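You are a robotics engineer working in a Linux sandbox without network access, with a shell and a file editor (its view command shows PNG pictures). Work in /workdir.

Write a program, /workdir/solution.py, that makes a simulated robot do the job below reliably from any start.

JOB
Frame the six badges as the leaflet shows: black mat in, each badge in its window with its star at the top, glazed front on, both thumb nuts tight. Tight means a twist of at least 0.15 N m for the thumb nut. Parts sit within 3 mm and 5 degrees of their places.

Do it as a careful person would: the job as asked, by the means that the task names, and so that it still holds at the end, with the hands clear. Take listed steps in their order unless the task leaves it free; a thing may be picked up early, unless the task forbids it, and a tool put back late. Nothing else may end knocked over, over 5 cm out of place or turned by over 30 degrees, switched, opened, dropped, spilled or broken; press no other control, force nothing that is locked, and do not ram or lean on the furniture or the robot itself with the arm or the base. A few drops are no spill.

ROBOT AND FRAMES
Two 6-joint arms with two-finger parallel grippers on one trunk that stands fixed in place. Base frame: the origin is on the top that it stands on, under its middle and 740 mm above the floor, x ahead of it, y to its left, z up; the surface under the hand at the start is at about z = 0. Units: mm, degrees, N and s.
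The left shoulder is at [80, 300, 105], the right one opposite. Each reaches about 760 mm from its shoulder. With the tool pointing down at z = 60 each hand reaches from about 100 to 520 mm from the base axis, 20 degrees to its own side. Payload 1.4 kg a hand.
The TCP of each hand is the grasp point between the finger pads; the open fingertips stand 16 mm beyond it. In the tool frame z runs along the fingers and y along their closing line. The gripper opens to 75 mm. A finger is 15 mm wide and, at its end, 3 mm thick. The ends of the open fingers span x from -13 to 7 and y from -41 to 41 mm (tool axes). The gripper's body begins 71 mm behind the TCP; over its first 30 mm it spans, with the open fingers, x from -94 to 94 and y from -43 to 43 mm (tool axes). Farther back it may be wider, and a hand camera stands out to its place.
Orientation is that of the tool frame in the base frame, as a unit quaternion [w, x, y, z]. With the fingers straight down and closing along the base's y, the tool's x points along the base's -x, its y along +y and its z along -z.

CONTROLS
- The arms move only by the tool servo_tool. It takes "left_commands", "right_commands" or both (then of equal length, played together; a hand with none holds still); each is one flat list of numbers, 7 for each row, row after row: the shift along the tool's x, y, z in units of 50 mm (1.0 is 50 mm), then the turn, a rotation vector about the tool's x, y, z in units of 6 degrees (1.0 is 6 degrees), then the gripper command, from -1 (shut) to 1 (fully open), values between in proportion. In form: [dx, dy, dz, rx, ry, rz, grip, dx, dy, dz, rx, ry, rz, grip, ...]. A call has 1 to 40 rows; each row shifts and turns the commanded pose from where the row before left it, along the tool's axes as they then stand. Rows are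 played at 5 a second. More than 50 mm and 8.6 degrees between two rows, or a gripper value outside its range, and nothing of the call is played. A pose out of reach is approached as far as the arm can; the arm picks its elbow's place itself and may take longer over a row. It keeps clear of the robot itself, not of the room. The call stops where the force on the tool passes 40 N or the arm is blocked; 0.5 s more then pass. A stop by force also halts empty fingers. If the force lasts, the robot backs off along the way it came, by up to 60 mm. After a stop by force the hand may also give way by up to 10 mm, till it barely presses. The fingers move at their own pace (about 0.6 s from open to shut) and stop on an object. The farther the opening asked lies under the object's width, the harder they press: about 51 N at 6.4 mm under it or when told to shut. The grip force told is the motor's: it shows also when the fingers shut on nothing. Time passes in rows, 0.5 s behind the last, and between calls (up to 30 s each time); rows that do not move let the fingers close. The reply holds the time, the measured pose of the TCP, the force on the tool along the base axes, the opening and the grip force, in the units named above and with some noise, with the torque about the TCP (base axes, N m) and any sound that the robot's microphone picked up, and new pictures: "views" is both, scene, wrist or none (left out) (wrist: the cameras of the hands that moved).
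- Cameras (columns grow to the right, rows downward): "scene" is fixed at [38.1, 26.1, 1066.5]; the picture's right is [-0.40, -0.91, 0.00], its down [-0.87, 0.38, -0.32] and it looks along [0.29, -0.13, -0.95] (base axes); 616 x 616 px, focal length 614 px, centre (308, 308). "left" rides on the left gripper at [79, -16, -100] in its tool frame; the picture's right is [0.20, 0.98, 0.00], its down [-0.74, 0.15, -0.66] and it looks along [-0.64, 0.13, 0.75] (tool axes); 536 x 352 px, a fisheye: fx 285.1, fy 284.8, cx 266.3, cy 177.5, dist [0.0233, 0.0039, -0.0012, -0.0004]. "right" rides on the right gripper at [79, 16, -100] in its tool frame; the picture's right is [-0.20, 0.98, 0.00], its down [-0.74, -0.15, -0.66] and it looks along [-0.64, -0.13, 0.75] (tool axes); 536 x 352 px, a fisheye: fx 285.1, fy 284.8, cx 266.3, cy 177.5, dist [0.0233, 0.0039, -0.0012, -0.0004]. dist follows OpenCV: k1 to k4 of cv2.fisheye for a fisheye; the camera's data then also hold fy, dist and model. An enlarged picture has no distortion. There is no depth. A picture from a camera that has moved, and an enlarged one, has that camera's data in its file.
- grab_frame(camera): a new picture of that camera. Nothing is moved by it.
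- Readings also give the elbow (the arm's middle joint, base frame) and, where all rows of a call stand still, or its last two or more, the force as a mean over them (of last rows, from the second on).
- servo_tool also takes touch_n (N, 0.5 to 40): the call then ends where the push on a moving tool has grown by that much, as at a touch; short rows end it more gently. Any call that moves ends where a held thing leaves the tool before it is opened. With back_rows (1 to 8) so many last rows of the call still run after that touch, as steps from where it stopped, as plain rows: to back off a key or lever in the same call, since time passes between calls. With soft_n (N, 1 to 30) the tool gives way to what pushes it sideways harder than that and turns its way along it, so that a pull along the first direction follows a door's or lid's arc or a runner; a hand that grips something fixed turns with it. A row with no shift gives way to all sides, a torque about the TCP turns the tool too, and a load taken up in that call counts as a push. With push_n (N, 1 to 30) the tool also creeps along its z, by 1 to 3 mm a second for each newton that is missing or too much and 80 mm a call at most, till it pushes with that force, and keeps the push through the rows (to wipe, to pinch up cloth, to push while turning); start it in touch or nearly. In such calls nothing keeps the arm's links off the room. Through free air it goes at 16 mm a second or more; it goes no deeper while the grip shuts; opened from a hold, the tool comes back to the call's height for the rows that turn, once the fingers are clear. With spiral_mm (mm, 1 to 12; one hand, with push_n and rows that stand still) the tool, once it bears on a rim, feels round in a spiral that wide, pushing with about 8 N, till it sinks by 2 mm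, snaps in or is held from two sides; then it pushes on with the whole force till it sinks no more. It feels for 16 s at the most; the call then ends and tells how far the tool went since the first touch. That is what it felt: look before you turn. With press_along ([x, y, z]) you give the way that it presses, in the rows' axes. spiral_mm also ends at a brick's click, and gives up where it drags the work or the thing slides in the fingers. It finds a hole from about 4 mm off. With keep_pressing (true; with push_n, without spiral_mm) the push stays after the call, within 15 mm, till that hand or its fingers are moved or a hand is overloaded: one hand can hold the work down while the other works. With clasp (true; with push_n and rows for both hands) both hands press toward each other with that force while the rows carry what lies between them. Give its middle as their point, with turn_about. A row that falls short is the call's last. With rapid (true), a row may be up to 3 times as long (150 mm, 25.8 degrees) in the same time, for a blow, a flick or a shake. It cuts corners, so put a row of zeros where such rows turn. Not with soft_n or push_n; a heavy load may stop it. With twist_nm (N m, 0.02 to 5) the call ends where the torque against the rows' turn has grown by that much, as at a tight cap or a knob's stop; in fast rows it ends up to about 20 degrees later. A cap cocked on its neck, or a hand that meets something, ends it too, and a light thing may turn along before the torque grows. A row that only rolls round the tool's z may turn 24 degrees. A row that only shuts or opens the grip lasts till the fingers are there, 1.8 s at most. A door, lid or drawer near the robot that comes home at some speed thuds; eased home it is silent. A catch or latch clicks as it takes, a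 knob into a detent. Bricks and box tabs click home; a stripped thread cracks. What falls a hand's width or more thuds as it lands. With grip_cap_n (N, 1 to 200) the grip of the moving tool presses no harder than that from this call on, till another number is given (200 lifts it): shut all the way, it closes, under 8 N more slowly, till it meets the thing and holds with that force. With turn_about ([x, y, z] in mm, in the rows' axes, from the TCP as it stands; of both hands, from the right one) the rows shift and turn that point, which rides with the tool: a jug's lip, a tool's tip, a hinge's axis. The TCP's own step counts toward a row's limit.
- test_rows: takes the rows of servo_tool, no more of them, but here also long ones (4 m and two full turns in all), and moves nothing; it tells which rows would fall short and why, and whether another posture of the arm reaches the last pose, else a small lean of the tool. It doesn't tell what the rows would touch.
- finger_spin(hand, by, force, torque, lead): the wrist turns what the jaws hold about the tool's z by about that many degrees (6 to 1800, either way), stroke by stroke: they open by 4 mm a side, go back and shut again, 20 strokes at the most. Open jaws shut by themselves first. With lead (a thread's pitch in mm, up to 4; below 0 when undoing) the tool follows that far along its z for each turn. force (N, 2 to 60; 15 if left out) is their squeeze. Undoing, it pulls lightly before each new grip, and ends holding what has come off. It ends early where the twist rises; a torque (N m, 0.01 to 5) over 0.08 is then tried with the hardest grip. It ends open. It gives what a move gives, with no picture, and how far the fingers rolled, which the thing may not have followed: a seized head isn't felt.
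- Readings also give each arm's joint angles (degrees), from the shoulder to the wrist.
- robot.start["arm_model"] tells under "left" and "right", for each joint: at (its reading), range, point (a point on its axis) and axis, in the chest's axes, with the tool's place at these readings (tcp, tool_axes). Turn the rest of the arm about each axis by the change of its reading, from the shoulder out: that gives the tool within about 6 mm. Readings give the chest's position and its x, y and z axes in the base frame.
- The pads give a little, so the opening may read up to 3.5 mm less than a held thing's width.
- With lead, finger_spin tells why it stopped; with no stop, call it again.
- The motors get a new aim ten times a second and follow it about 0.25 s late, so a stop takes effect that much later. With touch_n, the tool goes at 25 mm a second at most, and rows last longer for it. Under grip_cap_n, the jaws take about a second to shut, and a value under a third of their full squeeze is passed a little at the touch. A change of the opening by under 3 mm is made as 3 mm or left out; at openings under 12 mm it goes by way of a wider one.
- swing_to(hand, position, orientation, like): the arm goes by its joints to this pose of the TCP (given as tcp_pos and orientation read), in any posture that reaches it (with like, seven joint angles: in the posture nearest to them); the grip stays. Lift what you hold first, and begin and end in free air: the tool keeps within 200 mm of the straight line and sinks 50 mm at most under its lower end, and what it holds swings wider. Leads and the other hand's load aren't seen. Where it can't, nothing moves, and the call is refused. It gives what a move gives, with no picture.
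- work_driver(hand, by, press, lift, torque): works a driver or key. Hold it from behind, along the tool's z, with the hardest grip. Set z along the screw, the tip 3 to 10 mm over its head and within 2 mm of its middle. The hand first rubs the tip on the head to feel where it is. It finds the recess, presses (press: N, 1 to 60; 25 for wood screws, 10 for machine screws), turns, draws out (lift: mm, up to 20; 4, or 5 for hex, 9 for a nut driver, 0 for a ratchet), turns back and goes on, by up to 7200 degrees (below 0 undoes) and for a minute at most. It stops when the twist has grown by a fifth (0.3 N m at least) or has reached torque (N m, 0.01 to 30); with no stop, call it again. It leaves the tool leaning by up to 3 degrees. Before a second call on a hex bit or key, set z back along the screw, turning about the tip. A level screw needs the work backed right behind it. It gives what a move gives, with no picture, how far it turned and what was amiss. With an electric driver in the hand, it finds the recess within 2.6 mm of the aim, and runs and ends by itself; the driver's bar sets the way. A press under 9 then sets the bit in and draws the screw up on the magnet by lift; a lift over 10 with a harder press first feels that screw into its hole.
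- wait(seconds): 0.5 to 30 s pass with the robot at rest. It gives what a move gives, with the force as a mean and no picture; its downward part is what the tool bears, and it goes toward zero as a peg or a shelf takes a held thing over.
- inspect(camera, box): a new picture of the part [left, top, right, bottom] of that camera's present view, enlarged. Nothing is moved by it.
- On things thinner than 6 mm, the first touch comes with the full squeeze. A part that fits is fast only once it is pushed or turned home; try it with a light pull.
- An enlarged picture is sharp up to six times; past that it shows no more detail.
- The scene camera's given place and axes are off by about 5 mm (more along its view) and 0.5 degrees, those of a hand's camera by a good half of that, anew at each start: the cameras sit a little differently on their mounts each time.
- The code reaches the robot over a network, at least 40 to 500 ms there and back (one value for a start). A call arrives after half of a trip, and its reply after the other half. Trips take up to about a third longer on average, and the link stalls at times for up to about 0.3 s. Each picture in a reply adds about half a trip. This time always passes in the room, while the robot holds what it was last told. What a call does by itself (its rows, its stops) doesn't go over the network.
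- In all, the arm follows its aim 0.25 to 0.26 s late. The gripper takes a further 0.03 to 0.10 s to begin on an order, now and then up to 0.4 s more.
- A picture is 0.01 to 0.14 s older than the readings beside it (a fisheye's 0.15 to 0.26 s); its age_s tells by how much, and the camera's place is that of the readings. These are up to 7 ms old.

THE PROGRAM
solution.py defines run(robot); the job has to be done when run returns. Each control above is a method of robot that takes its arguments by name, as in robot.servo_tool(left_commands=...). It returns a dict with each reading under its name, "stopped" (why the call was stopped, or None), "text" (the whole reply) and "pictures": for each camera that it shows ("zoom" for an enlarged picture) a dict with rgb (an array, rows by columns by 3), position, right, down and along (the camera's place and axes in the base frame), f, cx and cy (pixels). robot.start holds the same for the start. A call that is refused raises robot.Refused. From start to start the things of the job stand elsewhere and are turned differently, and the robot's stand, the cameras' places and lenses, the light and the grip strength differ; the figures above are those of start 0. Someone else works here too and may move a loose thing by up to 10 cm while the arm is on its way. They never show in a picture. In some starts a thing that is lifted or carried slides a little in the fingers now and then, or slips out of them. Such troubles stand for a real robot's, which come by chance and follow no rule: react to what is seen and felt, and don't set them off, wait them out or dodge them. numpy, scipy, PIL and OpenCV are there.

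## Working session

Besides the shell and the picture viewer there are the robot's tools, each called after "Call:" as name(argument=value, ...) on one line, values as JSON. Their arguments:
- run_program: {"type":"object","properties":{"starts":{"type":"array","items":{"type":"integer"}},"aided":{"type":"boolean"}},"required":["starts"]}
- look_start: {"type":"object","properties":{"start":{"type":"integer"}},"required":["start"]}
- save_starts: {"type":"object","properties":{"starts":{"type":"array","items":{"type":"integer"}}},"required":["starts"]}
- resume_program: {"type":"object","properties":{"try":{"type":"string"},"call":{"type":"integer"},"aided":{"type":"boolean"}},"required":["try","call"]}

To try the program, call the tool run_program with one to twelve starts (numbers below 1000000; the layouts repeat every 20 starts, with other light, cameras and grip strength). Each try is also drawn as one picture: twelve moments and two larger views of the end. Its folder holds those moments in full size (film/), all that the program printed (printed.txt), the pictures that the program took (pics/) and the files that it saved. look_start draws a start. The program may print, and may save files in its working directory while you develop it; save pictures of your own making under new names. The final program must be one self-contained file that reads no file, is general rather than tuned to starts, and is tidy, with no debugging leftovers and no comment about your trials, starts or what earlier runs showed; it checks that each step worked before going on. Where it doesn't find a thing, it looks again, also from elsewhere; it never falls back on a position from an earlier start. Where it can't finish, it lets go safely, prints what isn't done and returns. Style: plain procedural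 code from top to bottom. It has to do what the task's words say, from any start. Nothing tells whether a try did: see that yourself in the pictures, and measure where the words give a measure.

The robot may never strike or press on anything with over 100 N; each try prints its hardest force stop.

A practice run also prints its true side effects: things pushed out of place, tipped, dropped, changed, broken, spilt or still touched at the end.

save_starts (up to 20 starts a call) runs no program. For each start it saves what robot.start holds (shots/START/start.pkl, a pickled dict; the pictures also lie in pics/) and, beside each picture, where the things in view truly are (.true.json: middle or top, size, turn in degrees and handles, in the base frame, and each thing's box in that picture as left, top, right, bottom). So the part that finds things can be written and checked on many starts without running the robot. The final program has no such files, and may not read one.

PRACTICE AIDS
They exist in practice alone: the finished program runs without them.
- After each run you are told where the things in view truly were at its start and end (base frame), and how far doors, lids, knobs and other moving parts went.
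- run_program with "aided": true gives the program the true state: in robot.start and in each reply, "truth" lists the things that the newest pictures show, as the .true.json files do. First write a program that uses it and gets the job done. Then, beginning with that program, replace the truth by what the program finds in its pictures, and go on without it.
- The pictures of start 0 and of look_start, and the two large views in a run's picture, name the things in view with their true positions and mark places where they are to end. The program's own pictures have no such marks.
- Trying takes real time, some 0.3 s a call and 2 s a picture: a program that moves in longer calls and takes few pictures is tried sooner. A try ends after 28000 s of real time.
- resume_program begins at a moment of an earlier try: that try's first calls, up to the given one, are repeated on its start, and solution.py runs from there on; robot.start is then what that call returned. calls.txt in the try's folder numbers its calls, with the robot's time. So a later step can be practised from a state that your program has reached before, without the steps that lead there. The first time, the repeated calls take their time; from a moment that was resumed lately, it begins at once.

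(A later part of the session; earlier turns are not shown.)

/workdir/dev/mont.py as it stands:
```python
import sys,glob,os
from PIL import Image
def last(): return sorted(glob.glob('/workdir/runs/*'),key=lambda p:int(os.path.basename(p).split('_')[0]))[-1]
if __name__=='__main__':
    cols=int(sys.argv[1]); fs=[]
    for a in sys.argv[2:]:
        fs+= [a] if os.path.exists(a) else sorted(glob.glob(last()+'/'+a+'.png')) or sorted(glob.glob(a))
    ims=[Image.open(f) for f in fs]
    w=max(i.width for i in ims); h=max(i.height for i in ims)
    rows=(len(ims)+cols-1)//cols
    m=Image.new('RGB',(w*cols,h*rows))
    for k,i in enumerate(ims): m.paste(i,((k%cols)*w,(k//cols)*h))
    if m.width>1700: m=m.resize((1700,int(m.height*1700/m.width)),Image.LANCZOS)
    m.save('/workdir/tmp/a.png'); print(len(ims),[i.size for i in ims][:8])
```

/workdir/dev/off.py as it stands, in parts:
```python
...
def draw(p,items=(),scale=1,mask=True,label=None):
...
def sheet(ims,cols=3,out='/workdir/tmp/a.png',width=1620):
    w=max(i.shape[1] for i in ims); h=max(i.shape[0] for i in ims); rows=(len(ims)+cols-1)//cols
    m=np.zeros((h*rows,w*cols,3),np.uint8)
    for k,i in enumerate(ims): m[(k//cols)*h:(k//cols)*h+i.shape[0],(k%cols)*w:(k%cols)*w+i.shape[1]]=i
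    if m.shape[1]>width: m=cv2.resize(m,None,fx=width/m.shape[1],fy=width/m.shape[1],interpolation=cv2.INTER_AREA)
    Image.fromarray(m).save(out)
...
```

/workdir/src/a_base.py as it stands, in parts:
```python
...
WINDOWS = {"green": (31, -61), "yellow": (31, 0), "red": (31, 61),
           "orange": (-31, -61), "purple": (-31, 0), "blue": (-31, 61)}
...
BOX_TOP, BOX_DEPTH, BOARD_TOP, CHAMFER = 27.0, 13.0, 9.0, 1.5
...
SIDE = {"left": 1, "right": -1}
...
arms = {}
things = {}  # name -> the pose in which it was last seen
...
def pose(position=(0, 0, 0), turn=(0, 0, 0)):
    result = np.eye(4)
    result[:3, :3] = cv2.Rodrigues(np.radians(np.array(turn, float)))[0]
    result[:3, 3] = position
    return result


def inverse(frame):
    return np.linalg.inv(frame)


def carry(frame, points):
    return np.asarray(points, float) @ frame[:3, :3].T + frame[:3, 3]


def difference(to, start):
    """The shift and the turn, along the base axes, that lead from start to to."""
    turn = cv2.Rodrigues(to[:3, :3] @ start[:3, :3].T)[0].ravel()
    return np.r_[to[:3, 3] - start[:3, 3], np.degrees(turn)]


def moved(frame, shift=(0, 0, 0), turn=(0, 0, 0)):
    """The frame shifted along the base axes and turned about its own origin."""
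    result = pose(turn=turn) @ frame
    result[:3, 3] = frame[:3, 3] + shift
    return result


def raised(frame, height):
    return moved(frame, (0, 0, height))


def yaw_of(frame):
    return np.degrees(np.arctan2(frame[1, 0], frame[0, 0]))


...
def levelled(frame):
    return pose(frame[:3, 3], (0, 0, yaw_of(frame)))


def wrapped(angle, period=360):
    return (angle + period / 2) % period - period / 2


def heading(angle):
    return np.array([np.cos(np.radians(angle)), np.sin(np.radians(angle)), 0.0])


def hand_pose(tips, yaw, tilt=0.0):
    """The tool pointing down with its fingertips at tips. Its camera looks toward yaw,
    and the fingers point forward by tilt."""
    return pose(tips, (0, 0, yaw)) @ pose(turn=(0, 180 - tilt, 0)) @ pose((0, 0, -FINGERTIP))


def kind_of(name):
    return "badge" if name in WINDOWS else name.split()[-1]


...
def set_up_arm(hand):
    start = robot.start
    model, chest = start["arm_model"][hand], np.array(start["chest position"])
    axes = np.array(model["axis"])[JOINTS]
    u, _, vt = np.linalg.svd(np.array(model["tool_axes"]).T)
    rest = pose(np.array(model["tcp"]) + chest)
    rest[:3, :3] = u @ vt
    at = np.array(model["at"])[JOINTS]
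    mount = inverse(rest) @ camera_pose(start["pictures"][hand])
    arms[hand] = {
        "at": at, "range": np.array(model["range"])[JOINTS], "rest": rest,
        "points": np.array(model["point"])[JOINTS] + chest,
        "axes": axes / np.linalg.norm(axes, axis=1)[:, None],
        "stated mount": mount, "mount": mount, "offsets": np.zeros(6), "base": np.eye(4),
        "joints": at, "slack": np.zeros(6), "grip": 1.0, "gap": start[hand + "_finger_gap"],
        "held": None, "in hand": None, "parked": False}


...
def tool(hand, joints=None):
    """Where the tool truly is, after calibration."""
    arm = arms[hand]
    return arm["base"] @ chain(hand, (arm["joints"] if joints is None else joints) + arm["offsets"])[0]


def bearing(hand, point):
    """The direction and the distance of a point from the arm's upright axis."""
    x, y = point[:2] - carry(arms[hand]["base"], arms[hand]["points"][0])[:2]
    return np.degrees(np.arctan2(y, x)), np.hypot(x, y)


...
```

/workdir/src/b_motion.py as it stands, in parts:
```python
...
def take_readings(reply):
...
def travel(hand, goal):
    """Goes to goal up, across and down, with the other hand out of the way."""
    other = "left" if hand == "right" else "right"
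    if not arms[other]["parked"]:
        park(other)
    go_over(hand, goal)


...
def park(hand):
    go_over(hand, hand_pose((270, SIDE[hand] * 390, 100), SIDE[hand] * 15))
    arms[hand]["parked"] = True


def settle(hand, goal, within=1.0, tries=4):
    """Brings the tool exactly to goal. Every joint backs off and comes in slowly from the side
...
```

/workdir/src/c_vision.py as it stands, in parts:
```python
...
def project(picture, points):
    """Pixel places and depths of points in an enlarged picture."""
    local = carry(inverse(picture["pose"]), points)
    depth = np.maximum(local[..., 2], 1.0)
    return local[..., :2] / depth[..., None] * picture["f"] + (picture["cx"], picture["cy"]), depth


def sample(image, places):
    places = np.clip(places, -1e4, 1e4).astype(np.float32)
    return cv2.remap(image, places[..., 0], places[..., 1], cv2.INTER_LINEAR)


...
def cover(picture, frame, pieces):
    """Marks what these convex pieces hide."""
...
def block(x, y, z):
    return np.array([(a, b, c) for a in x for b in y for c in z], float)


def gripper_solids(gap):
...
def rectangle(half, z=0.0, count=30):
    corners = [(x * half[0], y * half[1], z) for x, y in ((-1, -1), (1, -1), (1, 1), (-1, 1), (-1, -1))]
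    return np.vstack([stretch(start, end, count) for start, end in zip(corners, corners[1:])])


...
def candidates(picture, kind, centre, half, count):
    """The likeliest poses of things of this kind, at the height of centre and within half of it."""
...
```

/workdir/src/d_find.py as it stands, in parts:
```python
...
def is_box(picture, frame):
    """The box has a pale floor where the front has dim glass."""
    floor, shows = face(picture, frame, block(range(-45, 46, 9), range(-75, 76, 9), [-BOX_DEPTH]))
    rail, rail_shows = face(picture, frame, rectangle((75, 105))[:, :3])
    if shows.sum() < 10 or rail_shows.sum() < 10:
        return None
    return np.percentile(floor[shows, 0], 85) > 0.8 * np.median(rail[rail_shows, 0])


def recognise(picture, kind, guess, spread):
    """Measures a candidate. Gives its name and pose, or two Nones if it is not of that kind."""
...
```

View /workdir/tmp/a.png

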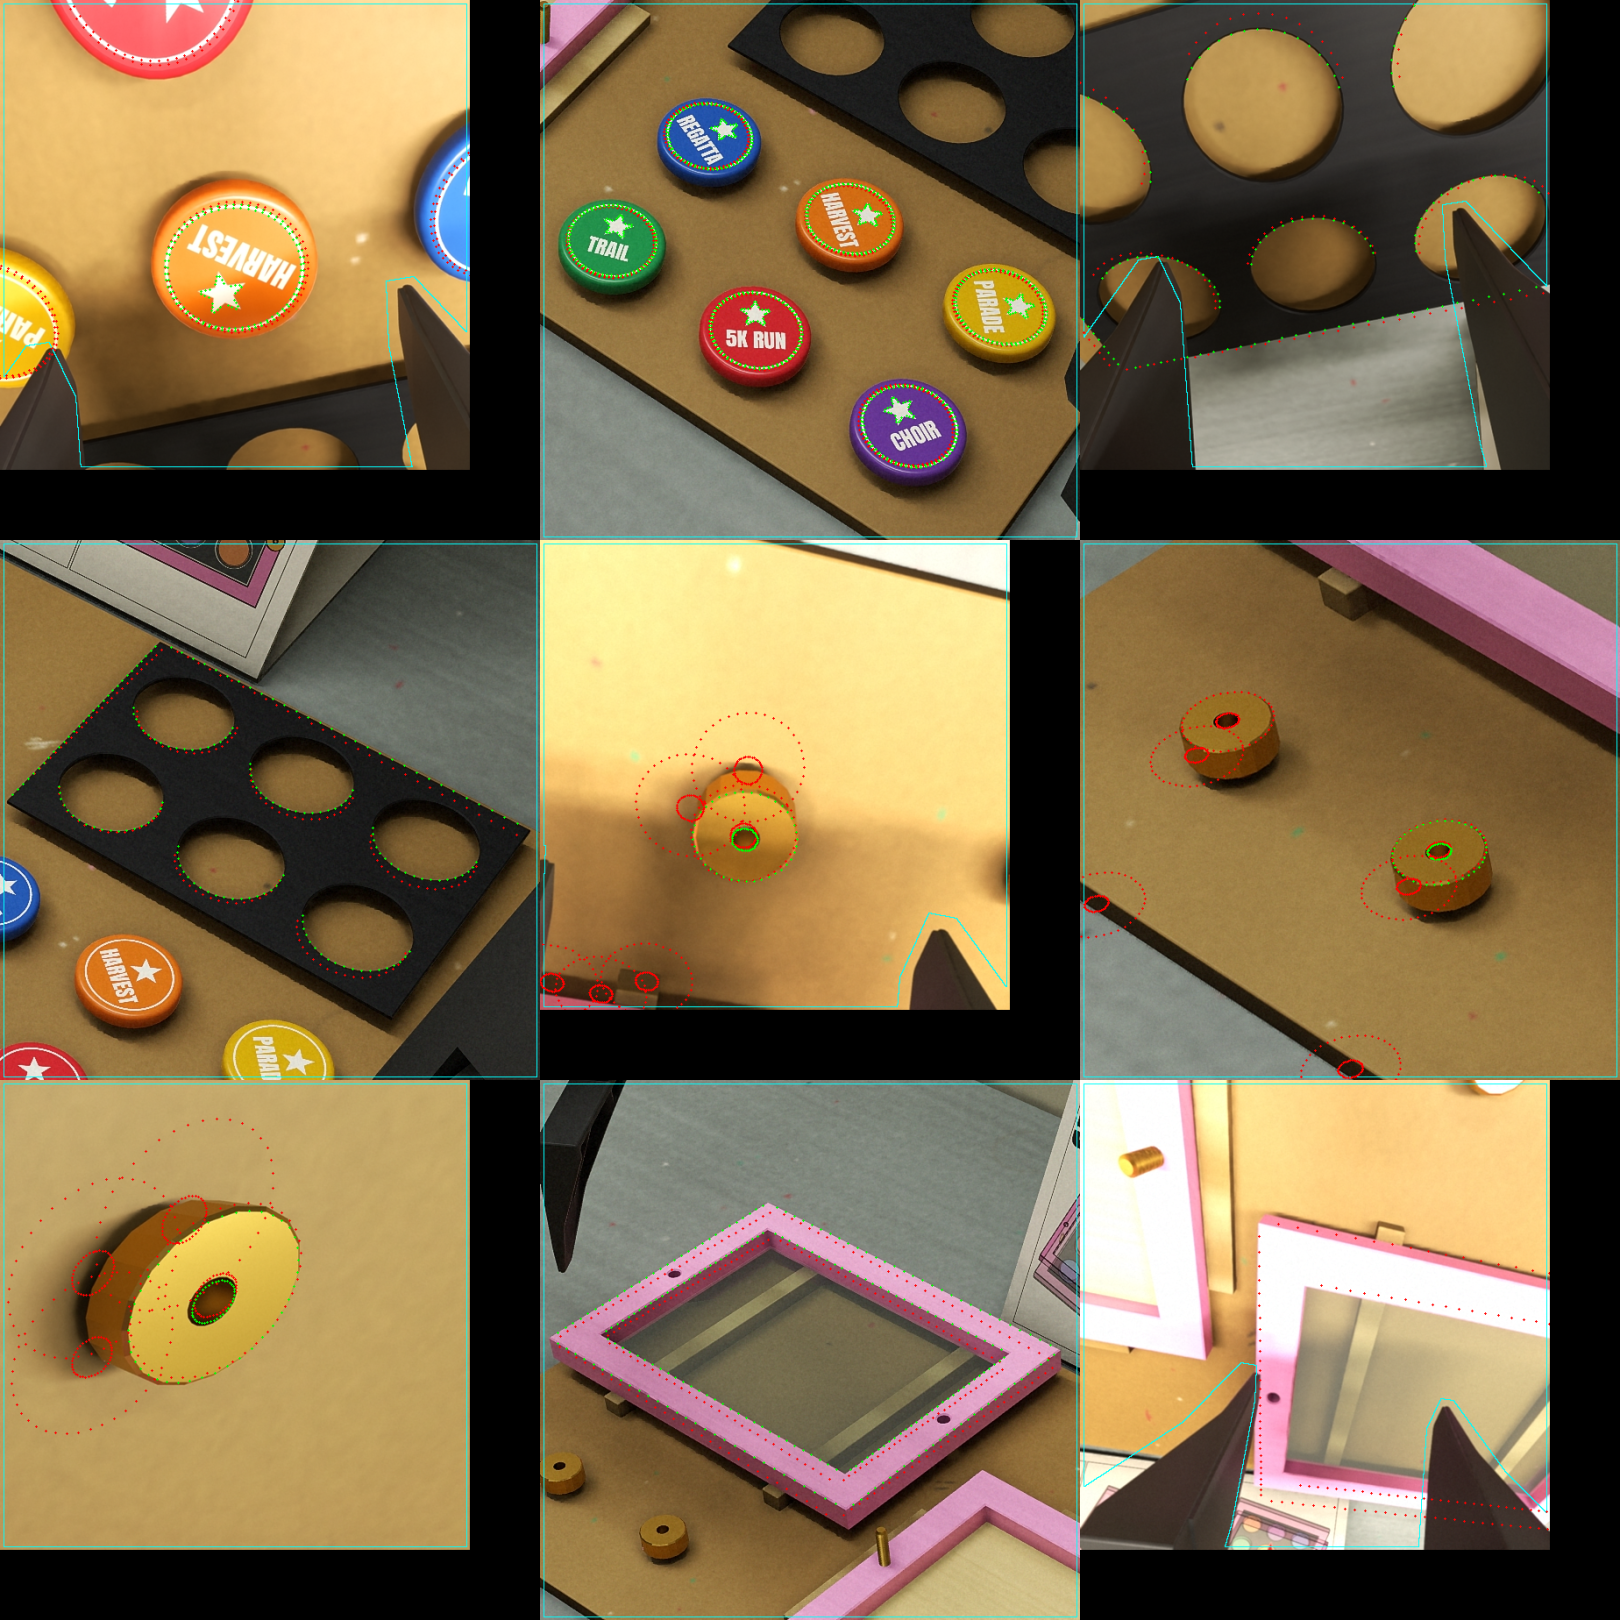

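```bash
cd /workdir; python3 - <<'E'
s=open('src/d_find.py').read()
s=s.replace("np.percentile(floor[shows, 0], 85) > 0.8 *","np.median(floor[shows, 0]) > 0.8 *")
s+='''def spot(picture, name, centre, half, spread):
    """Looks for a thing within half of centre and notes it, with any other badge that shows."""
    kind, seen = kind_of(name), False
    heights = {"badge": (centre[2], 23, 11), "nut": (centre[2],)}.get(kind, (centre[2], centre[2] - 12))
    for height in heights:
        for guess in candidates(picture, kind, np.r_[centre[:2], height], half, {"badge": 6, "nut": 8}.get(kind, 2)):
            found, frame = recognise(picture, kind, guess, spread)
            if found in WINDOWS or (found and not seen):
                turns = 0 if kind == "badge" else wrapped(yaw_of(frame), 180) - yaw_of(frame)
                things[found] = frame @ pose(turn=(0, 0, turns))
                seen = seen or found == name
        if seen:
            return True
    return False


def around(centre, radius):
    return arc(radius, centre[2], centre[:2], 12)[:, :3]


def nearest_hand(point):
    return min(arms, key=lambda hand: bearing(hand, point)[1])


def view_pose(hand, centre, roll=0.0, height=100.0):
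    """A pose from which the hand's camera looks down on centre, clear of the leaflet behind the box."""
    azimuth, distance = bearing(hand, centre)
    tips = np.r_[centre[:2], height] - heading(azimuth) * (distance - np.clip(distance, 190, 490))
    if "box" in things:
        tips[0] = min(tips[0], things["box"][0, 3] + 125)
    return hand_pose(tips, azimuth + roll)


def look_for(hand, name, centre, half, roll=0.0):
    travel(hand, view_pose(hand, centre, roll))
    size = half + (25 if kind_of(name) in ("badge", "nut") else 110)
    return spot(look(hand, around(centre, size)), name, centre, half, arms[hand]["spread"])


def search(name):
    """Finds a thing: where it was last seen, then with the scene camera, then hand over the whole table."""
    height = {"box": BOX_TOP, "front": 34}.get(name, 22)
    if name in things:
        centre = things[name][:3, 3]
        if look_for(nearest_hand(centre), name, centre, 110):
            return
    for hand in arms:
        if not arms[hand]["parked"]:
            park(hand)
    middle = things["box"][1, 3] if "box" in things else 0
    for y in {"box": (0,), "front": (260, 0), "nut": (260, 0, -260)}.get(name, (-260, 0, 260)):
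        centre = np.array([330, middle + y, height], float)
        if spot(look("scene", around(centre, 260)), name, centre, 230, [40, 40, 10, 1, 1, 6]):
            return
    for roll in (0, 60):
        for y in sorted(range(-420, 421, 140), key=lambda y: abs(y - (260 if name in ("front", "nut") else 0))):
            for x in (290, 430, 170):
                centre = np.array([x, middle + y, height], float)
                hand = nearest_hand(centre)
                if look_for(hand, name, centre, 110, roll * SIDE[hand]):
                    return
    raise RuntimeError(f"the {name} is nowhere to be seen")


# ---------------------------------------------------------------- calibration on the box

def fingertip_sightings(hand):
    """Each fingertip's apex in the tool frame, with the ray along which the camera sees it."""
    arm, frame = arms[hand], tool(hand)
    apexes = [np.array([6.7, side * (arm["gap"] / 2 + 1.55), 15]) for side in (-1, 1)]
    picture = look(hand, carry(frame, block((-3, 17), (-50, 50), [15])))
    frame, brightness, result = tool(hand), picture["colour"].max(2), []
    for apex in apexes:
        up = np.cross((0, 1, 0), apex - arm["mount"][:3, 3])
        aside, along = np.meshgrid(np.arange(-9, 9, 0.1), np.arange(-14, 10, 0.1))
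        points = apex + aside[..., None] * (0, 1, 0) + along[..., None] * up / np.linalg.norm(up)
        patch = sample(brightness, project(picture, carry(frame, points))[0])
        finger, ground = np.percentile(patch[:40], 10), np.median(patch)
        _, labels, boxes, _ = cv2.connectedComponentsWithStats(np.uint8(patch < 0.6 * finger + 0.4 * ground))
        dark = labels == 1 + boxes[1:, 4].argmax()
        top = np.flatnonzero(dark.sum(1) >= 5).max()
        if ground > 1.5 * finger and 30 < top < len(patch) - 5 and dark[top - 14:top - 4].sum() < 400:
            seen = points[top, int(round(np.nonzero(dark[top - 14:top - 4])[1].mean()))]
            ray = carry(inverse(arm["mount"]), seen)
            result.append((apex, ray / np.linalg.norm(ray)))
    return result


def adjust(hand, views, tips):
    """Fits the joints' zero points, the arm's footing and the camera's mount. Gives the worst misfit."""
    arm = arms[hand]
    usual = np.array([3] * 6 + [30, 30, 10, 0.5, 0.5] + [3, 3, 3, 0.3, 0.3, 0.3])

    def misfits(values):
        arm["offsets"], arm["base"] = values[:6], pose(values[6:9], (*values[9:11], 0))
        arm["mount"] = moved(arm["stated mount"], values[11:14], values[14:17])
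        result = [difference(tool(hand, joints) @ arm["mount"] @ seen, things["box"]) / [1, 1, 0.7, 0.2, 0.2, 0.2]
                  for joints, seen in views]
        result += [np.cross(carry(inverse(arm["mount"]), apex), ray) / 0.15 for apex, ray in tips]
        return np.concatenate(result + [values / usual])

    best = least_squares(misfits, np.zeros(len(usual)), loss="soft_l1", f_scale=2)
    return np.abs(misfits(best.x)[:6 * len(views)]).max()


def calibrate(hand):
    """The joints read some degrees wrong, so the hand first measures itself against the box and its own fingers."""
    arm, views, tips, misfit = arms[hand], [], [], np.inf
    for back, roll, height in ((0, 0, 110), (0, 75, 85), (-20, -75, 110), (130, 0, 80), (-30, 0, 70),
                               (40, 40, 120), (40, -40, 90), (90, 20, 110)):
        box = things["box"]
        centre = box[:3, 3]
        travel(hand, view_pose(hand, centre - heading(bearing(hand, centre)[0]) * back, roll, height))
        if len(tips) < 4 and not back > 50:
            tips += fingertip_sightings(hand)
        picture = look(hand, carry(box, rectangle((100, 130))[:, :3]))
        if spot(picture, "box", centre, 30 if views else 90, [30, 30, 15, 4, 4, 6]):
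            views.append((arm["joints"], inverse(picture["pose"]) @ things["box"]))
            things["box"] = box
            misfit = adjust(hand, views, tips)
        if len(views) >= 5 and len(tips) >= 2:
            break
    if len(views) < 4 or len(tips) < 2 or misfit > 8:
        raise RuntimeError(f"the {hand} hand could not be calibrated")
    arm["spread"] = [20, 20, 6, 1.5, 1.5, 6]


'''
open('src/d_find.py','w').write(s)
s=open('src/a_base.py').read()
s=s.replace('''"held": None, "in hand": None, "parked": False}''','''"held": None, "in hand": None, "parked": False, "spread": [30, 30, 15, 4, 4, 6]}''')
open('src/a_base.py','w').write(s)
E
cat > dev/hooks.py <<'E'


# ======== development hooks ========
import pickle as _pk, time as _time, os as _os, copy as _copy, types as _types, traceback as _tb
from PIL import Image as _Image
np.set_printoptions(linewidth=220, suppress=True, precision=2)
_D = dict(n=0, calls=0, t0=_time.time(), clock=0, log=open('log.txt', 'w'), depth=0)
def six(T): return np.r_[T[:3, 3], difference(T, levelled(T))[3:5], yaw_of(T)]
def say(*a): print(f"[{_D['calls']:3d} {_D['clock']:4.0f}s]", *a, file=_D['log'], flush=True)
def _wrap_robot(real):
    w = _types.SimpleNamespace(start=real.start, Refused=real.Refused)
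    def mk(name):
        def f(**k):
            _D['calls'] += 1
            r = getattr(real, name)(**k)
            _D['clock'] = r.get('clock', _D['clock'])
            if name != 'inspect': _D['last'] = r
            if r.get('stopped') or name == 'finger_spin' or 'sound' in r['text'] or 'spiral_mm' in k:
                say('!!', name, {a: b for a, b in k.items() if 'commands' not in a}, '|', r.get('stopped'), '|', [l for l in r['text'].split('\n') if not l.startswith(('left_', 'right_', 'chest', 'clock'))])
            return r
        return f
    for n in ('servo_tool', 'inspect', 'grab_frame', 'wait', 'finger_spin', 'test_rows', 'swing_to'): setattr(w, n, mk(n))
    return w
_look = look
def look(camera, points):
    p = _look(camera, points); _D['n'] += 1; p['id'] = _D['n']
    _Image.fromarray(p['rgb']).save(f"p{_D['n']:03d}.png")
    meta = {k: v for k, v in p.items() if k not in ('rgb', 'colour', 'free')}
    meta.update(cam=camera, things=dict(things), arm=dict(arms[camera]) if camera in arms else None, tool=tool(camera) if camera in arms else None)
    _pk.dump(meta, open(f"p{_D['n']:03d}.pkl", 'wb')); return p
_fit = fit
def fit(pictures, shape, guess, spread, reach, *a, **k):
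    T, q = _fit(pictures, shape, guess, spread, reach, *a, **k)
    with open('fits.pkl', 'ab') as f: _pk.dump(dict(ids=[p['id'] for p in pictures], shape=shape, guess=guess, spread=spread, reach=reach, T=T, q=q, free=[np.packbits(p['free'] > .5) for p in pictures] if q > .4 or reach < 12 and shape not in ('ring', 'nut') else None), f)
    if shape != 'ring' and (q > .4 or shape != 'nut'): say('  fit', [p['id'] for p in pictures], shape, six(T), 'd', difference(T, guess), f'q {q:.2f}')
    return T, q
def _trace(name):
    f = globals().get(name)
    if f is None: return
    def g(*a, **k):
        short = lambda v: six(v) if isinstance(v, np.ndarray) and v.shape == (4, 4) else '..' if isinstance(v, (list, dict)) or callable(v) else v
        if name in _BEFORE: say('>', name, *map(short, a))
        try: r = f(*a, **k)
        except RuntimeError as e:
            if not hasattr(e, 'told'): e.told = 1; say('XX', name, e)
            raise
        if name in _AFTER: say(' ', name, *map(short, a), '->', *(map(short, r) if isinstance(r, tuple) else [short(r)]))
        return r
    globals()[name] = g
_BEFORE = ['search', 'calibrate', 'pick_up', 'put_mat', 'put_badge', 'put_front', 'put_nut', 'relay', 'recover', 'set_down']
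_AFTER = ['settle', 'adjust', 'choose_grasp', 'misplacement']
for _n in set(_BEFORE + _AFTER): _trace(_n)
def force(hand): return np.array(_D['last'][hand + '_ft_force'])
_sink = sink
def sink(hand, height, *a, **k):
    s = tool(hand); r = _sink(hand, height, *a, **k)
    say('  sink', hand, f'{s[2,3]:.1f}->{height:.1f}', 'err', difference(tool(hand), raised(s, height - s[2, 3])), 'F', force(hand)); return r
_set_gap = set_gap
def set_gap(hand, gap, *a, **k):
    r = _set_gap(hand, gap, *a, **k); say('  gap', hand, gap, '->', arms[hand]['gap'], r[hand + '_gripper_force']); return r
def checkpoint(tag):
    _pk.dump(dict(arms=arms, things=things, start={k: v for k, v in robot.start.items() if k != 'truth'}, calls=_D['calls']), open(f'state_{tag}.pkl', 'wb')); say('== checkpoint', tag, 'real', round(_time.time() - _D['t0']))
def restore(real, tag):
    "after resume_program: takes the state of the try named in /workdir/tmp/resume.txt"
    global robot
    st = _pk.load(open(f"/workdir/runs/{open('/workdir/tmp/resume.txt').read().strip()}/state_{tag}.pkl", 'rb'))
    robot = _wrap_robot(real); robot.start = st['start']; arms.update(st['arms']); things.update(st['things']); _D['calls'] = st['calls']
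    take_readings(robot.wait(seconds=0.5))
def begin(real):
    global robot
    robot = _wrap_robot(real)
    for h in SIDE: set_up_arm(h)
E
cat > dev/build.sh <<'E'
#!/bin/bash
# build.sh [experiment.py]: program parts + hooks + experiment -> solution.py
cd /workdir; cat src/[a-z]_*.py dev/hooks.py $1 > solution.py; python3 -m py_compile solution.py && wc -l solution.py
E
chmod +x dev/build.sh
cat > dev/x1.py <<'E'
def run(real):
    begin(real)
    search('box'); things['box']=pose(np.r_[things['box'][:2,3],BOX_TOP],(0,0,yaw_of(things['box'])))
    for h in('left','right'):
        calibrate(h); a=arms[h]; say(h,a['offsets'],six(a['base']),difference(a['mount'],a['stated mount']))
    checkpoint('cal')
    b=things['box'][:3,3]
    for n,off,h in(('mat',(117,-262,-5),'right'),('red',(-67,-262,-3),'right'),('blue',(3,-192,-3),'right'),('front',(97,258,7),'left'),('nut',(-50,215,-4),'left')):
        say(n,look_for(h,n,b+off,60),six(things[n])-np.r_[b,0,0,0] if n in things else None)
    n='nut'
    for roll,z in((0,60),(70,40),(-70,30)):
        c=things[n][:3,3]; travel('left',view_pose('left',c,roll,z)); spot(look('left',around(c,25)),n,c,10,arms['left']['spread'])
    for n in ('yellow','green'):
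      for roll,z in((0,60),(70,35)):
        c=things[n][:3,3]; travel('right',view_pose('right',c,roll,z)); settle('right',tool('right')); spot(look('right',around(c,35)),n,c,10,arms['right']['spread'])
    checkpoint('end')
E
dev/build.sh dev/x1.py
```

```text
861 solution.py
```

Call:
run_program(starts=[0,3,12])

```text
start 0: the program crashed; ended at 126 s after 47 calls; force stops 0; side effects: none; picture: runs/009_start0/film.png
truly, at the start (base frame, mm): window mat middle [459.0, -252.0, 21.0], turned -90.0 degrees; glazed front middle [439.0, 268.0, 27.0], turned -90.0 degrees; red souvenir badge middle [275.0, -252.0, 20.0], turned -55.0 degrees; yellow souvenir badge middle [345.0, -322.0, 20.0], turned -140.0 degrees; green souvenir badge middle [275.0, -182.0, 20.0], turned -70.0 degrees; blue souvenir badge middle [345.0, -182.0, 20.0], turned -115.0 degrees; purple souvenir badge middle [275.0, -322.0, 20.0], turned -30.0 degrees; orange souvenir badge middle [345.0, -252.0, 20.0], turned -130.0 degrees; thumb nut middle [292.0, 225.0, 16.0], turned -90.0 degrees; thumb nut middle [292.0, 305.0, 16.0], turned -90.0 degrees; badge frame work board middle [387.0, 10.0, 10.0], turned -90.0 degrees; shadow box middle [342.0, 10.0, 30.0], turned -90.0 degrees; badge frame leaflet middle [647.0, 21.0, 133.0], turned -89.0 degrees
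truly, at the end (base frame, mm): window mat middle [459.0, -252.0, 21.0], turned -90.0 degrees; glazed front middle [439.0, 268.0, 27.0], turned -90.0 degrees; red souvenir badge middle [275.0, -252.0, 20.0], turned -55.0 degrees; yellow souvenir badge middle [345.0, -322.0, 20.0], turned -140.0 degrees; green souvenir badge middle [275.0, -182.0, 20.0], turned -70.0 degrees; blue souvenir badge middle [345.0, -182.0, 20.0], turned -115.0 degrees; purple souvenir badge middle [275.0, -322.0, 20.0], turned -30.0 degrees; orange souvenir badge middle [345.0, -252.0, 20.0], turned -130.0 degrees; thumb nut middle [292.0, 225.0, 16.0], turned -90.0 degrees; thumb nut middle [292.0, 305.0, 16.0], turned -90.0 degrees; shadow box middle [342.0, 10.0, 30.0], turned -90.0 degrees; badge frame work board middle [387.0, 10.0, 10.0], turned -90.0 degrees; badge frame leaflet middle [647.0, 21.0, 133.0], turned -89.0 degrees
Traceback (most recent call last):
  File "solution.py", line 860, in run
    c=things[n][:3,3]; travel('right',view_pose('right',c,roll,z)); settle('right',tool('right')); spot(look('right',around(c,35)),n,c,10,arms['right']['spread'])
      ~~~~~~^^^
KeyError: 'yellow'

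start 3: the program crashed; ended at 30 s after 15 calls; force stops 0; side effects: none; picture: runs/009_start3/film.png
truly, at the start (base frame, mm): window mat middle [459.0, -102.0, 21.0], turned -90.0 degrees; glazed front middle [439.0, 418.0, 27.0], turned -90.0 degrees; red souvenir badge middle [275.0, -102.0, 20.0], turned -55.0 degrees; yellow souvenir badge middle [345.0, -172.0, 20.0], turned -140.0 degrees; green souvenir badge middle [275.0, -32.0, 20.0], turned -70.0 degrees; blue souvenir badge middle [345.0, -32.0, 20.0], turned -115.0 degrees; purple souvenir badge middle [275.0, -172.0, 20.0], turned -30.0 degrees; orange souvenir badge middle [345.0, -102.0, 20.0], turned -130.0 degrees; thumb nut middle [292.0, 375.0, 16.0], turned -90.0 degrees; thumb nut middle [292.0, 455.0, 16.0], turned -90.0 degrees; badge frame work board middle [387.0, 160.0, 10.0], turned -90.0 degrees; shadow box middle [342.0, 160.0, 30.0], turned -90.0 degrees; badge frame leaflet middle [644.0, 150.0, 133.0], turned -91.0 degrees
truly, at the end (base frame, mm): window mat middle [459.0, -102.0, 21.0], turned -90.0 degrees; glazed front middle [439.0, 418.0, 27.0], turned -90.0 degrees; red souvenir badge middle [275.0, -102.0, 20.0], turned -55.0 degrees; yellow souvenir badge middle [345.0, -172.0, 20.0], turned -140.0 degrees; green souvenir badge middle [275.0, -32.0, 20.0], turned -70.0 degrees; blue souvenir badge middle [345.0, -32.0, 20.0], turned -115.0 degrees; purple souvenir badge middle [275.0, -172.0, 20.0], turned -30.0 degrees; orange souvenir badge middle [345.0, -102.0, 20.0], turned -130.0 degrees; thumb nut middle [292.0, 375.0, 16.0], turned -90.0 degrees; thumb nut middle [292.0, 455.0, 16.0], turned -90.0 degrees; shadow box middle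 [342.0, 160.0, 30.0], turned -90.0 degrees; badge frame work board middle [387.0, 160.0, 10.0], turned -90.0 degrees; badge frame leaflet middle [644.0, 150.0, 133.0], turned -91.0 degrees
Traceback (most recent call last):
  File "solution.py", line 850, in run
    calibrate(h); a=arms[h]; say(h,a['offsets'],six(a['base']),difference(a['mount'],a['stated mount']))
    ~~~~~~~~~^^^
  File "solution.py", line 816, in g
    try: r = f(*a, **k)
             ~^^^^^^^^^
  File "solution.py", line 770, in calibrate
    raise RuntimeError(f"the {hand} hand could not be calibrated")
RuntimeError: the left hand could not be calibrated

start 12: the program crashed; ended at 112 s after 47 calls; force stops 0; side effects: none; picture: runs/009_start12/film.png
truly, at the start (base frame, mm): window mat middle [459.0, -202.0, 21.0], turned -90.0 degrees; glazed front middle [439.0, 318.0, 27.0], turned -90.0 degrees; red souvenir badge middle [275.0, -202.0, 20.0], turned -55.0 degrees; yellow souvenir badge middle [345.0, -272.0, 20.0], turned -140.0 degrees; green souvenir badge middle [275.0, -132.0, 20.0], turned -70.0 degrees; blue souvenir badge middle [345.0, -132.0, 20.0], turned -115.0 degrees; purple souvenir badge middle [275.0, -272.0, 20.0], turned -30.0 degrees; orange souvenir badge middle [345.0, -202.0, 20.0], turned -130.0 degrees; thumb nut middle [292.0, 275.0, 16.0], turned -90.0 degrees; thumb nut middle [292.0, 355.0, 16.0], turned -90.0 degrees; badge frame work board middle [387.0, 60.0, 10.0], turned -90.0 degrees; shadow box middle [342.0, 60.0, 30.0], turned -90.0 degrees; badge frame leaflet middle [642.0, 60.0, 133.0], turned -90.0 degrees
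truly, at the end (base frame, mm): window mat middle [459.0, -202.0, 21.0], turned -90.0 degrees; glazed front middle [439.0, 318.0, 27.0], turned -90.0 degrees; red souvenir badge middle [275.0, -202.0, 20.0], turned -55.0 degrees; yellow souvenir badge middle [345.0, -272.0, 20.0], turned -140.0 degrees; green souvenir badge middle [275.0, -132.0, 20.0], turned -70.0 degrees; blue souvenir badge middle [345.0, -132.0, 20.0], turned -115.0 degrees; purple souvenir badge middle [275.0, -272.0, 20.0], turned -30.0 degrees; orange souvenir badge middle [345.0, -202.0, 20.0], turned -130.0 degrees; thumb nut middle [292.0, 275.0, 16.0], turned -90.0 degrees; thumb nut middle [292.0, 355.0, 16.0], turned -90.0 degrees; shadow box middle [342.0, 60.0, 30.0], turned -90.0 degrees; badge frame work board middle [387.0, 60.0, 10.0], turned -90.0 degrees; badge frame leaflet middle [642.0, 60.0, 133.0], turned -90.0 degrees; pair of reindeer legs middle [390.0, 325.0, -390.0], turned -90.0 degrees
Traceback (most recent call last):
  File "solution.py", line 860, in run
    c=things[n][:3,3]; travel('right',view_pose('right',c,roll,z)); settle('right',tool('right')); spot(look('right',around(c,35)),n,c,10,arms['right']['spread'])
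      ~~~~~~^^^
KeyError: 'yellow'
```

```bash
cd /workdir; cat runs/009_start0/log.txt | cut -c1-200; cat runs/009_start3/log.txt | cut -c1-200; grep -v fit runs/009_start12/log.txt | cut -c1-200; python3 dev/mont.py 4 'runs/009_start3/p*.png'
```

```text
[  0    0s] > search box
[  3    5s]   fit [1] box [348.91  13.9   31.23   0.2   -0.63   0.46] d [ 0.91 -1.1   4.23  0.21 -0.63 -1.54] q 1.00
[  3    5s]   fit [1] box [445.36 224.31  36.75  -0.02  -0.67   0.46] d [-1.64  2.31  9.75 -0.04 -0.67  2.46] q 0.53
[  3    5s] > calibrate left
[  6   12s]   fit [3] box [343.43  22.51  24.93   1.95   3.    -0.41] d [ 4.53 -2.4  -2.07  1.99  2.98  1.54] q 0.99
[  6   12s]   adjust left .. .. -> 0.05678663685123932
[  9   18s]   fit [5] box [351.54  14.12  27.18   0.06  -0.31   0.89] d [ 0.64  1.22  0.18  0.07 -0.31 -1.11] q 0.99
[  9   18s]   adjust left .. .. -> 1.0677805055825833
[ 11   29s]   fit [6] box [350.83  13.18  27.71  -0.36   0.06   0.26] d [-0.08 -2.73  0.71 -0.36  0.05 -1.74] q 0.97
[ 11   29s]   adjust left .. .. -> 1.476547870862992
[ 13   34s]   fit [7] box [348.71  14.86  25.31   0.03   0.37   0.72] d [ 6.81 -4.04 -1.69  0.02  0.37 -1.28] q 1.00
[ 13   34s]   adjust left .. .. -> 1.3661482300131769
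[ 15   40s]   fit [8] box [349.94  15.75  27.11   0.28  -0.15   0.59] d [ 2.03 -0.15  0.11  0.28 -0.14 -1.41] q 0.95
[ 15   40s]   adjust left .. .. -> 1.6039544963558114
[ 15   40s] left [-0.61  0.49 -0.78 -3.02  0.89 -0.06] [-13.14  -1.36  -0.39  -0.21  -0.01   0.  ] [ 3.11 -2.34 -4.22  0.03  0.02 -0.01]
[ 15   40s] > calibrate right
[ 19   51s]   fit [10] box [344.24  10.45  26.14  -0.28   0.58   3.2 ] d [ 2.33  0.55 -0.86 -0.27  0.58  1.2 ] q 1.00
[ 19   51s]   adjust right .. .. -> 0.036128599362137526
[ 22   58s]   fit [12] box [348.99  17.61  28.38   0.51   0.1    0.53] d [ 1.08 -1.29  1.38  0.51  0.1  -1.47] q 0.99
[ 22   58s]   fit [12] box [348.99  17.61  28.38   0.51   0.09   0.53] d [ 1.08 -4.29 13.38  0.51  0.08  2.53] q 0.99
[ 24   68s]   fit [13] box [347.7   10.85  26.8   -0.16   0.46  -0.06] d [ 2.79 -2.06 -0.2  -0.15  0.47  1.94] q 1.00
[ 24   68s]   adjust right .. .. -> 1.3219896736419081
[ 26   73s]   fit [14] box [350.06  18.7   27.75  -0.23  -0.14   0.85] d [ 2.15  2.79  0.75 -0.23 -0.15 -1.15] q 1.00
[ 26   73s]   adjust right .. .. -> 2.1737978937239966
[ 28   78s]   fit [15] box [348.28  15.29  27.36   0.2    0.05   0.64] d [ 0.38 -0.61  0.36  0.2   0.05 -1.36] q 0.98
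[ 28   78s]   adjust right .. .. -> 2.4410108997200193
[ 30   83s]   fit [16] box [349.33  14.26  27.9   -0.03  -0.03   0.58] d [ 1.43  1.36  0.9  -0.03 -0.03 -1.42] q 0.98
[ 30   83s]   adjust right .. .. -> 2.583083199451642
[ 30   83s] right [ 0.08  0.22  0.65 -1.67  0.02  2.96] [ 3.55 -1.24 -0.68 -0.45 -0.43  0.  ] [ 1.49 -2.   -3.98 -0.09  0.06 -0.14]
[ 30   83s] == checkpoint cal real 127
[ 32   90s]   fit [17] mat [ 465.78 -251.01   20.92   -0.27    0.58    0.02] d [ 0.88  1.08 -1.08 -0.28  0.58 -1.98] q 0.95
[ 32   90s] mat True [ 116.88 -264.92   -6.08   -0.27    0.58    0.02]
[ 34   94s]   fit [18] badge [ 281.19 -251.13   23.08   -0.78    0.37   35.41] d [ 0.03 -0.03 -0.21 -0.37  0.14 -0.58] q 0.95
[ 34   94s] red True [ -67.71 -265.03   -3.92   -0.78    0.37   35.41]
[ 36   98s]   fit [19] badge [ 350.64 -179.35   22.51   -0.19    0.42  -24.3 ] d [ 0.01  0.03 -0.16  0.06  0.14 -0.3 ] q 0.95
[ 36   98s] blue True [   1.74 -193.25   -4.49   -0.19    0.42  -24.3 ]
[ 39  105s]   fit [20] front [441.02 274.49  30.81   0.52   0.62   0.2 ] d [ 2.12  0.58 -3.19  0.53  0.61  2.19] q 1.00
[ 39  105s] front True [ 92.12 260.58   3.81   0.52   0.62   0.2 ]
[ 41  110s]   fit [21] nut [298.01 228.67  13.77   0.43   0.76  -0.09] d [ 3.9  -1.04 -9.23  0.43  0.76 -0.1 ] q 0.81
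[ 41  110s]   fit [21] nut [348.58 169.54  25.75  -0.17  -0.04   0.  ] d [-1.52  0.03  2.75 -0.17 -0.04  0.  ] q 0.43
[ 41  110s] nut True [-50.9  214.76 -13.23   0.43   0.76  -0.09]
[ 43  113s]   fit [22] nut [297.14 229.19  19.76   0.33   1.13   0.02] d [-1.97 -0.58  5.99  0.33  1.13  0.01] q 0.47
[ 45  118s]   fit [23] nut [297.22 229.31  17.51   1.07   0.47  -0.01] d [-1.19 -1.86  3.74  1.07  0.47 -0.01] q 0.53
[  0    0s] > search box
[  3    5s]   fit [1] box [350.62 157.    36.87   0.04  -0.46  -0.29] d [-3.38  4.    9.87  0.03 -0.46  1.71] q 0.80
[  3    5s] > calibrate left
[  6    9s]   fit [3] box [338.64 160.23  29.81   0.34   2.11  -3.18] d [ 1.02 -1.77  2.81  0.32  2.11 -1.19] q 0.99
[  6    9s]   adjust left .. .. -> 0.03398589522528377
[  9   15s]   fit [5] box [351.07 157.11  26.46   0.17  -0.43   0.19] d [ 1.45  1.11 -0.54  0.17 -0.42 -1.81] q 0.99
[  9   15s]   adjust left .. .. -> 1.2559204240472346
[ 11   22s]   fit [6] box [354.41 154.79  27.51  -0.41  -0.37  -0.75] d [-1.2  -4.21  0.51 -0.41 -0.37  1.25] q 0.99
[ 11   22s]   adjust left .. .. -> 2.132567859185768
[ 13   26s]   fit [7] box [343.55 166.64  34.28  -0.21   2.41  -0.33] d [-3.06 -1.36  7.28 -0.17  2.42  1.68] q 0.88
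[ 13   26s]   adjust left .. .. -> 11.235610506992694
[ 15   30s]   fit [8] box [353.71 157.5   29.63  -0.02   0.18   0.15] d [ 1.1  -1.49  2.63 -0.02  0.18 -1.85] q 0.96
[ 15   30s]   adjust left .. .. -> 10.90003142948746
[ 15   30s] XX calibrate the left hand could not be calibrated
[  0    0s] > search box
[  3    5s] > calibrate left
[  6   10s]   adjust left .. .. -> 0.04098104765923091
[  9   16s]   adjust left .. .. -> 1.32127103132359
[ 11   24s]   adjust left .. .. -> 2.0573620994742323
[ 13   29s]   adjust left .. .. -> 1.759183950437135
[ 15   34s]   adjust left .. .. -> 2.0535996597647537
[ 15   34s] left [-0.3   0.03  0.88  1.59  1.23  0.2 ] [ 16.07 -10.91  -0.82   0.1   -0.29  -0.  ] [-3.01  0.49 -1.    0.54 -0.35 -0.04]
[ 15   34s] > calibrate right
[ 19   45s]   adjust right .. .. -> 0.05472036758673858
[ 24   60s]   adjust right .. .. -> 1.4415761291054403
[ 26   65s]   adjust right .. .. -> 2.486946544614658
[ 28   70s]   adjust right .. .. -> 2.064048985290407
[ 30   74s]   adjust right .. .. -> 2.382117311102696
[ 30   74s] right [ 0.45  0.13 -0.15 -1.49  2.42  3.98] [ 0.88 -7.4  -1.35 -0.22 -0.18  0.  ] [ 1.81  1.11  2.48 -0.03  0.05  0.11]
[ 30   74s] == checkpoint cal real 121
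[ 32   80s] mat True [ 115.5  -261.76   -6.62   -0.23    0.48   -0.04]
[ 34   84s] red True [ -69.28 -263.12   -4.41   -0.75    0.42   35.04]
[ 36   87s] blue True [  -0.18 -192.11   -4.68   -0.23    0.5   -24.55]
[ 39   94s] front True [ 93.87 258.06   7.69   0.24   0.01  -0.05]
[ 41   98s] nut True [-49.97 215.39 -12.32   0.18   0.64   0.03]
8 [(616, 616), (536, 536), (536, 536), (536, 536), (536, 536), (536, 536), (536, 536), (536, 536)]
```

View /workdir/tmp/a.png

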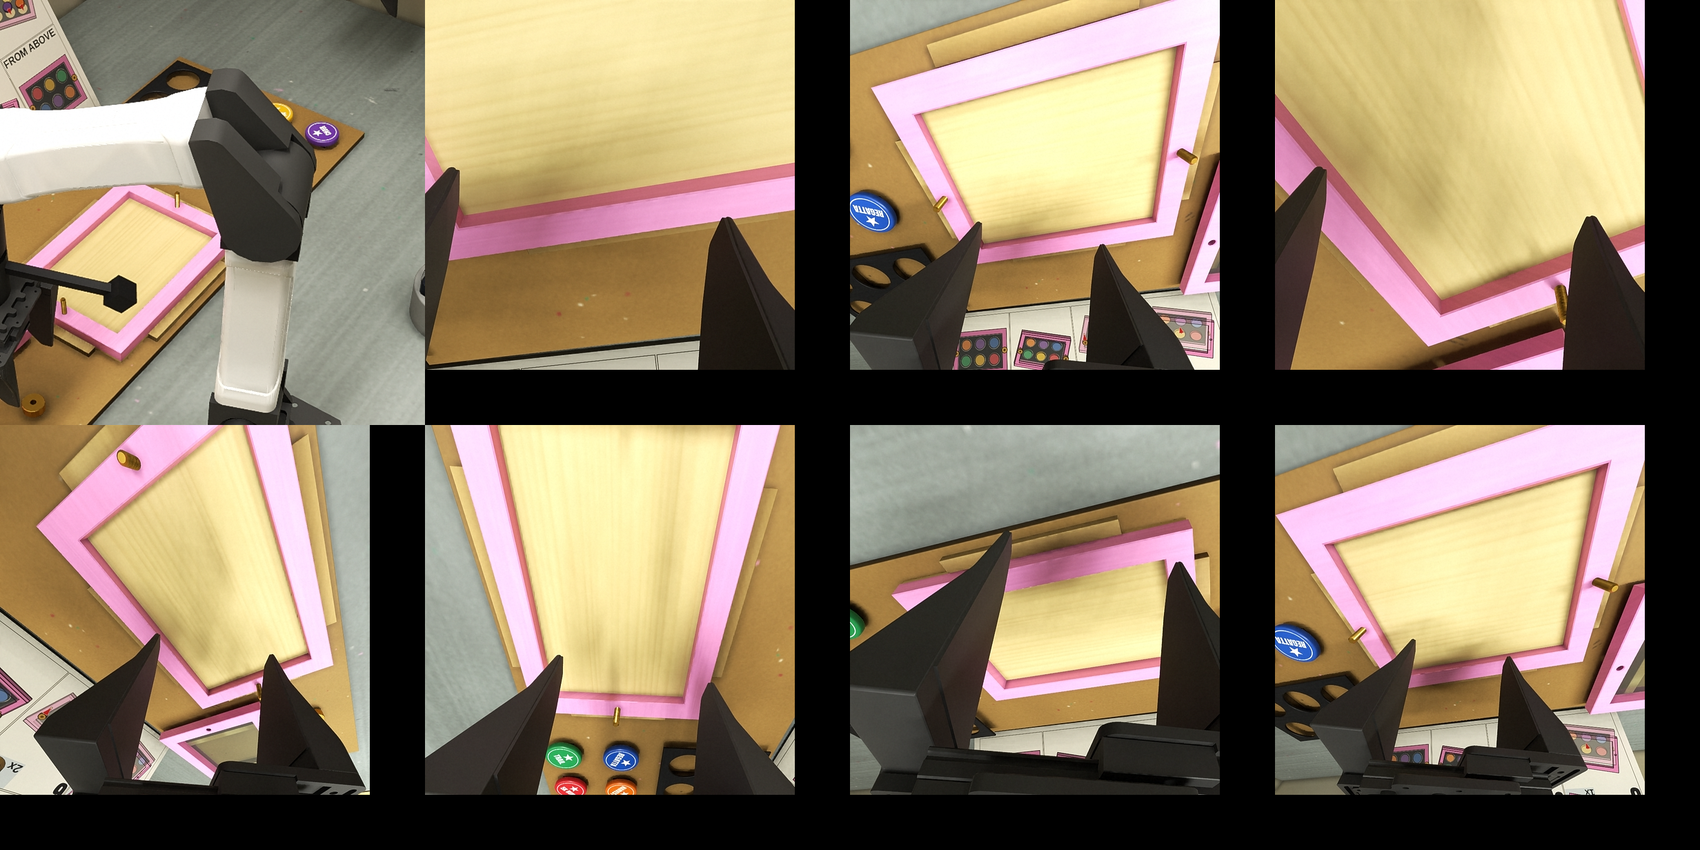

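```bash
cd /workdir; cat >> dev/off.py <<'E'
def rundir(r):
    r=str(r); return r if os.path.isdir(r) else sorted(glob.glob(f'/workdir/runs/{r}*' if '_' not in r else '/workdir/runs/'+r.replace('_','_start') if 'start' not in r else '/workdir/runs/'+r))[-1]
def pic(r,i):
    d=rundir(r); p=pickle.load(open(f'{d}/p{i:03d}.pkl','rb')); p['rgb']=np.array(Image.open(f'{d}/p{i:03d}.png').convert('RGB'))
    p['free']=np.pad(np.ones(np.array(p['rgb'].shape[:2])-8,np.float32),4); p['colour']=cv2.GaussianBlur(p['rgb'].astype(np.float32),(0,0),.7)
    if p['arm']: cover(p,p['tool'],gripper_solids(p['arm']['gap']))
    return p
def fits(r):
    out=[]
    with open(rundir(r)+'/fits.pkl','rb') as f:
        while True:
            try: out.append(pickle.load(f))
            except EOFError: return out
def fitpics(r,F):
    P=[pic(r,i) for i in F['ids']]
    for p,m in zip(P,F['free'] or []): p['free']=np.unpackbits(m).reshape(p['free'].shape).astype(np.float32)
    return P
E
cat > dev/show.py <<'E'
"show.py COLS RUN ids... [RUN ids...]: pictures with their last fits"
from off import *
ims=[]
for a in sys.argv[2:]:
    if '_' in a: r=a; FF=fits(r); continue
    for i in (range(int(a.split('-')[0]),int(a.split('-')[1])+1) if '-' in a else [int(a)]):
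        p=pic(r,i); F=[f for f in FF if i in f['ids'] and f['shape']!='ring' and f['free'] is not None]
        if F: p=fitpics(r,F[-1])[F[-1]['ids'].index(i)]
        ims.append(draw(p,[(f['shape'],f['T'],(0,255,0) if f['q']>.55 else (255,0,0)) for f in F],label=f"{r} #{i} {p['cam']} "+' '.join(f"{f['shape']} {f['q']:.2f}" for f in F[:3])))
sheet(ims,int(sys.argv[1]))
E
cd dev; python3 show.py 3 009_0 12 21-24 009_12 21-24
```

```text
(no output)
```

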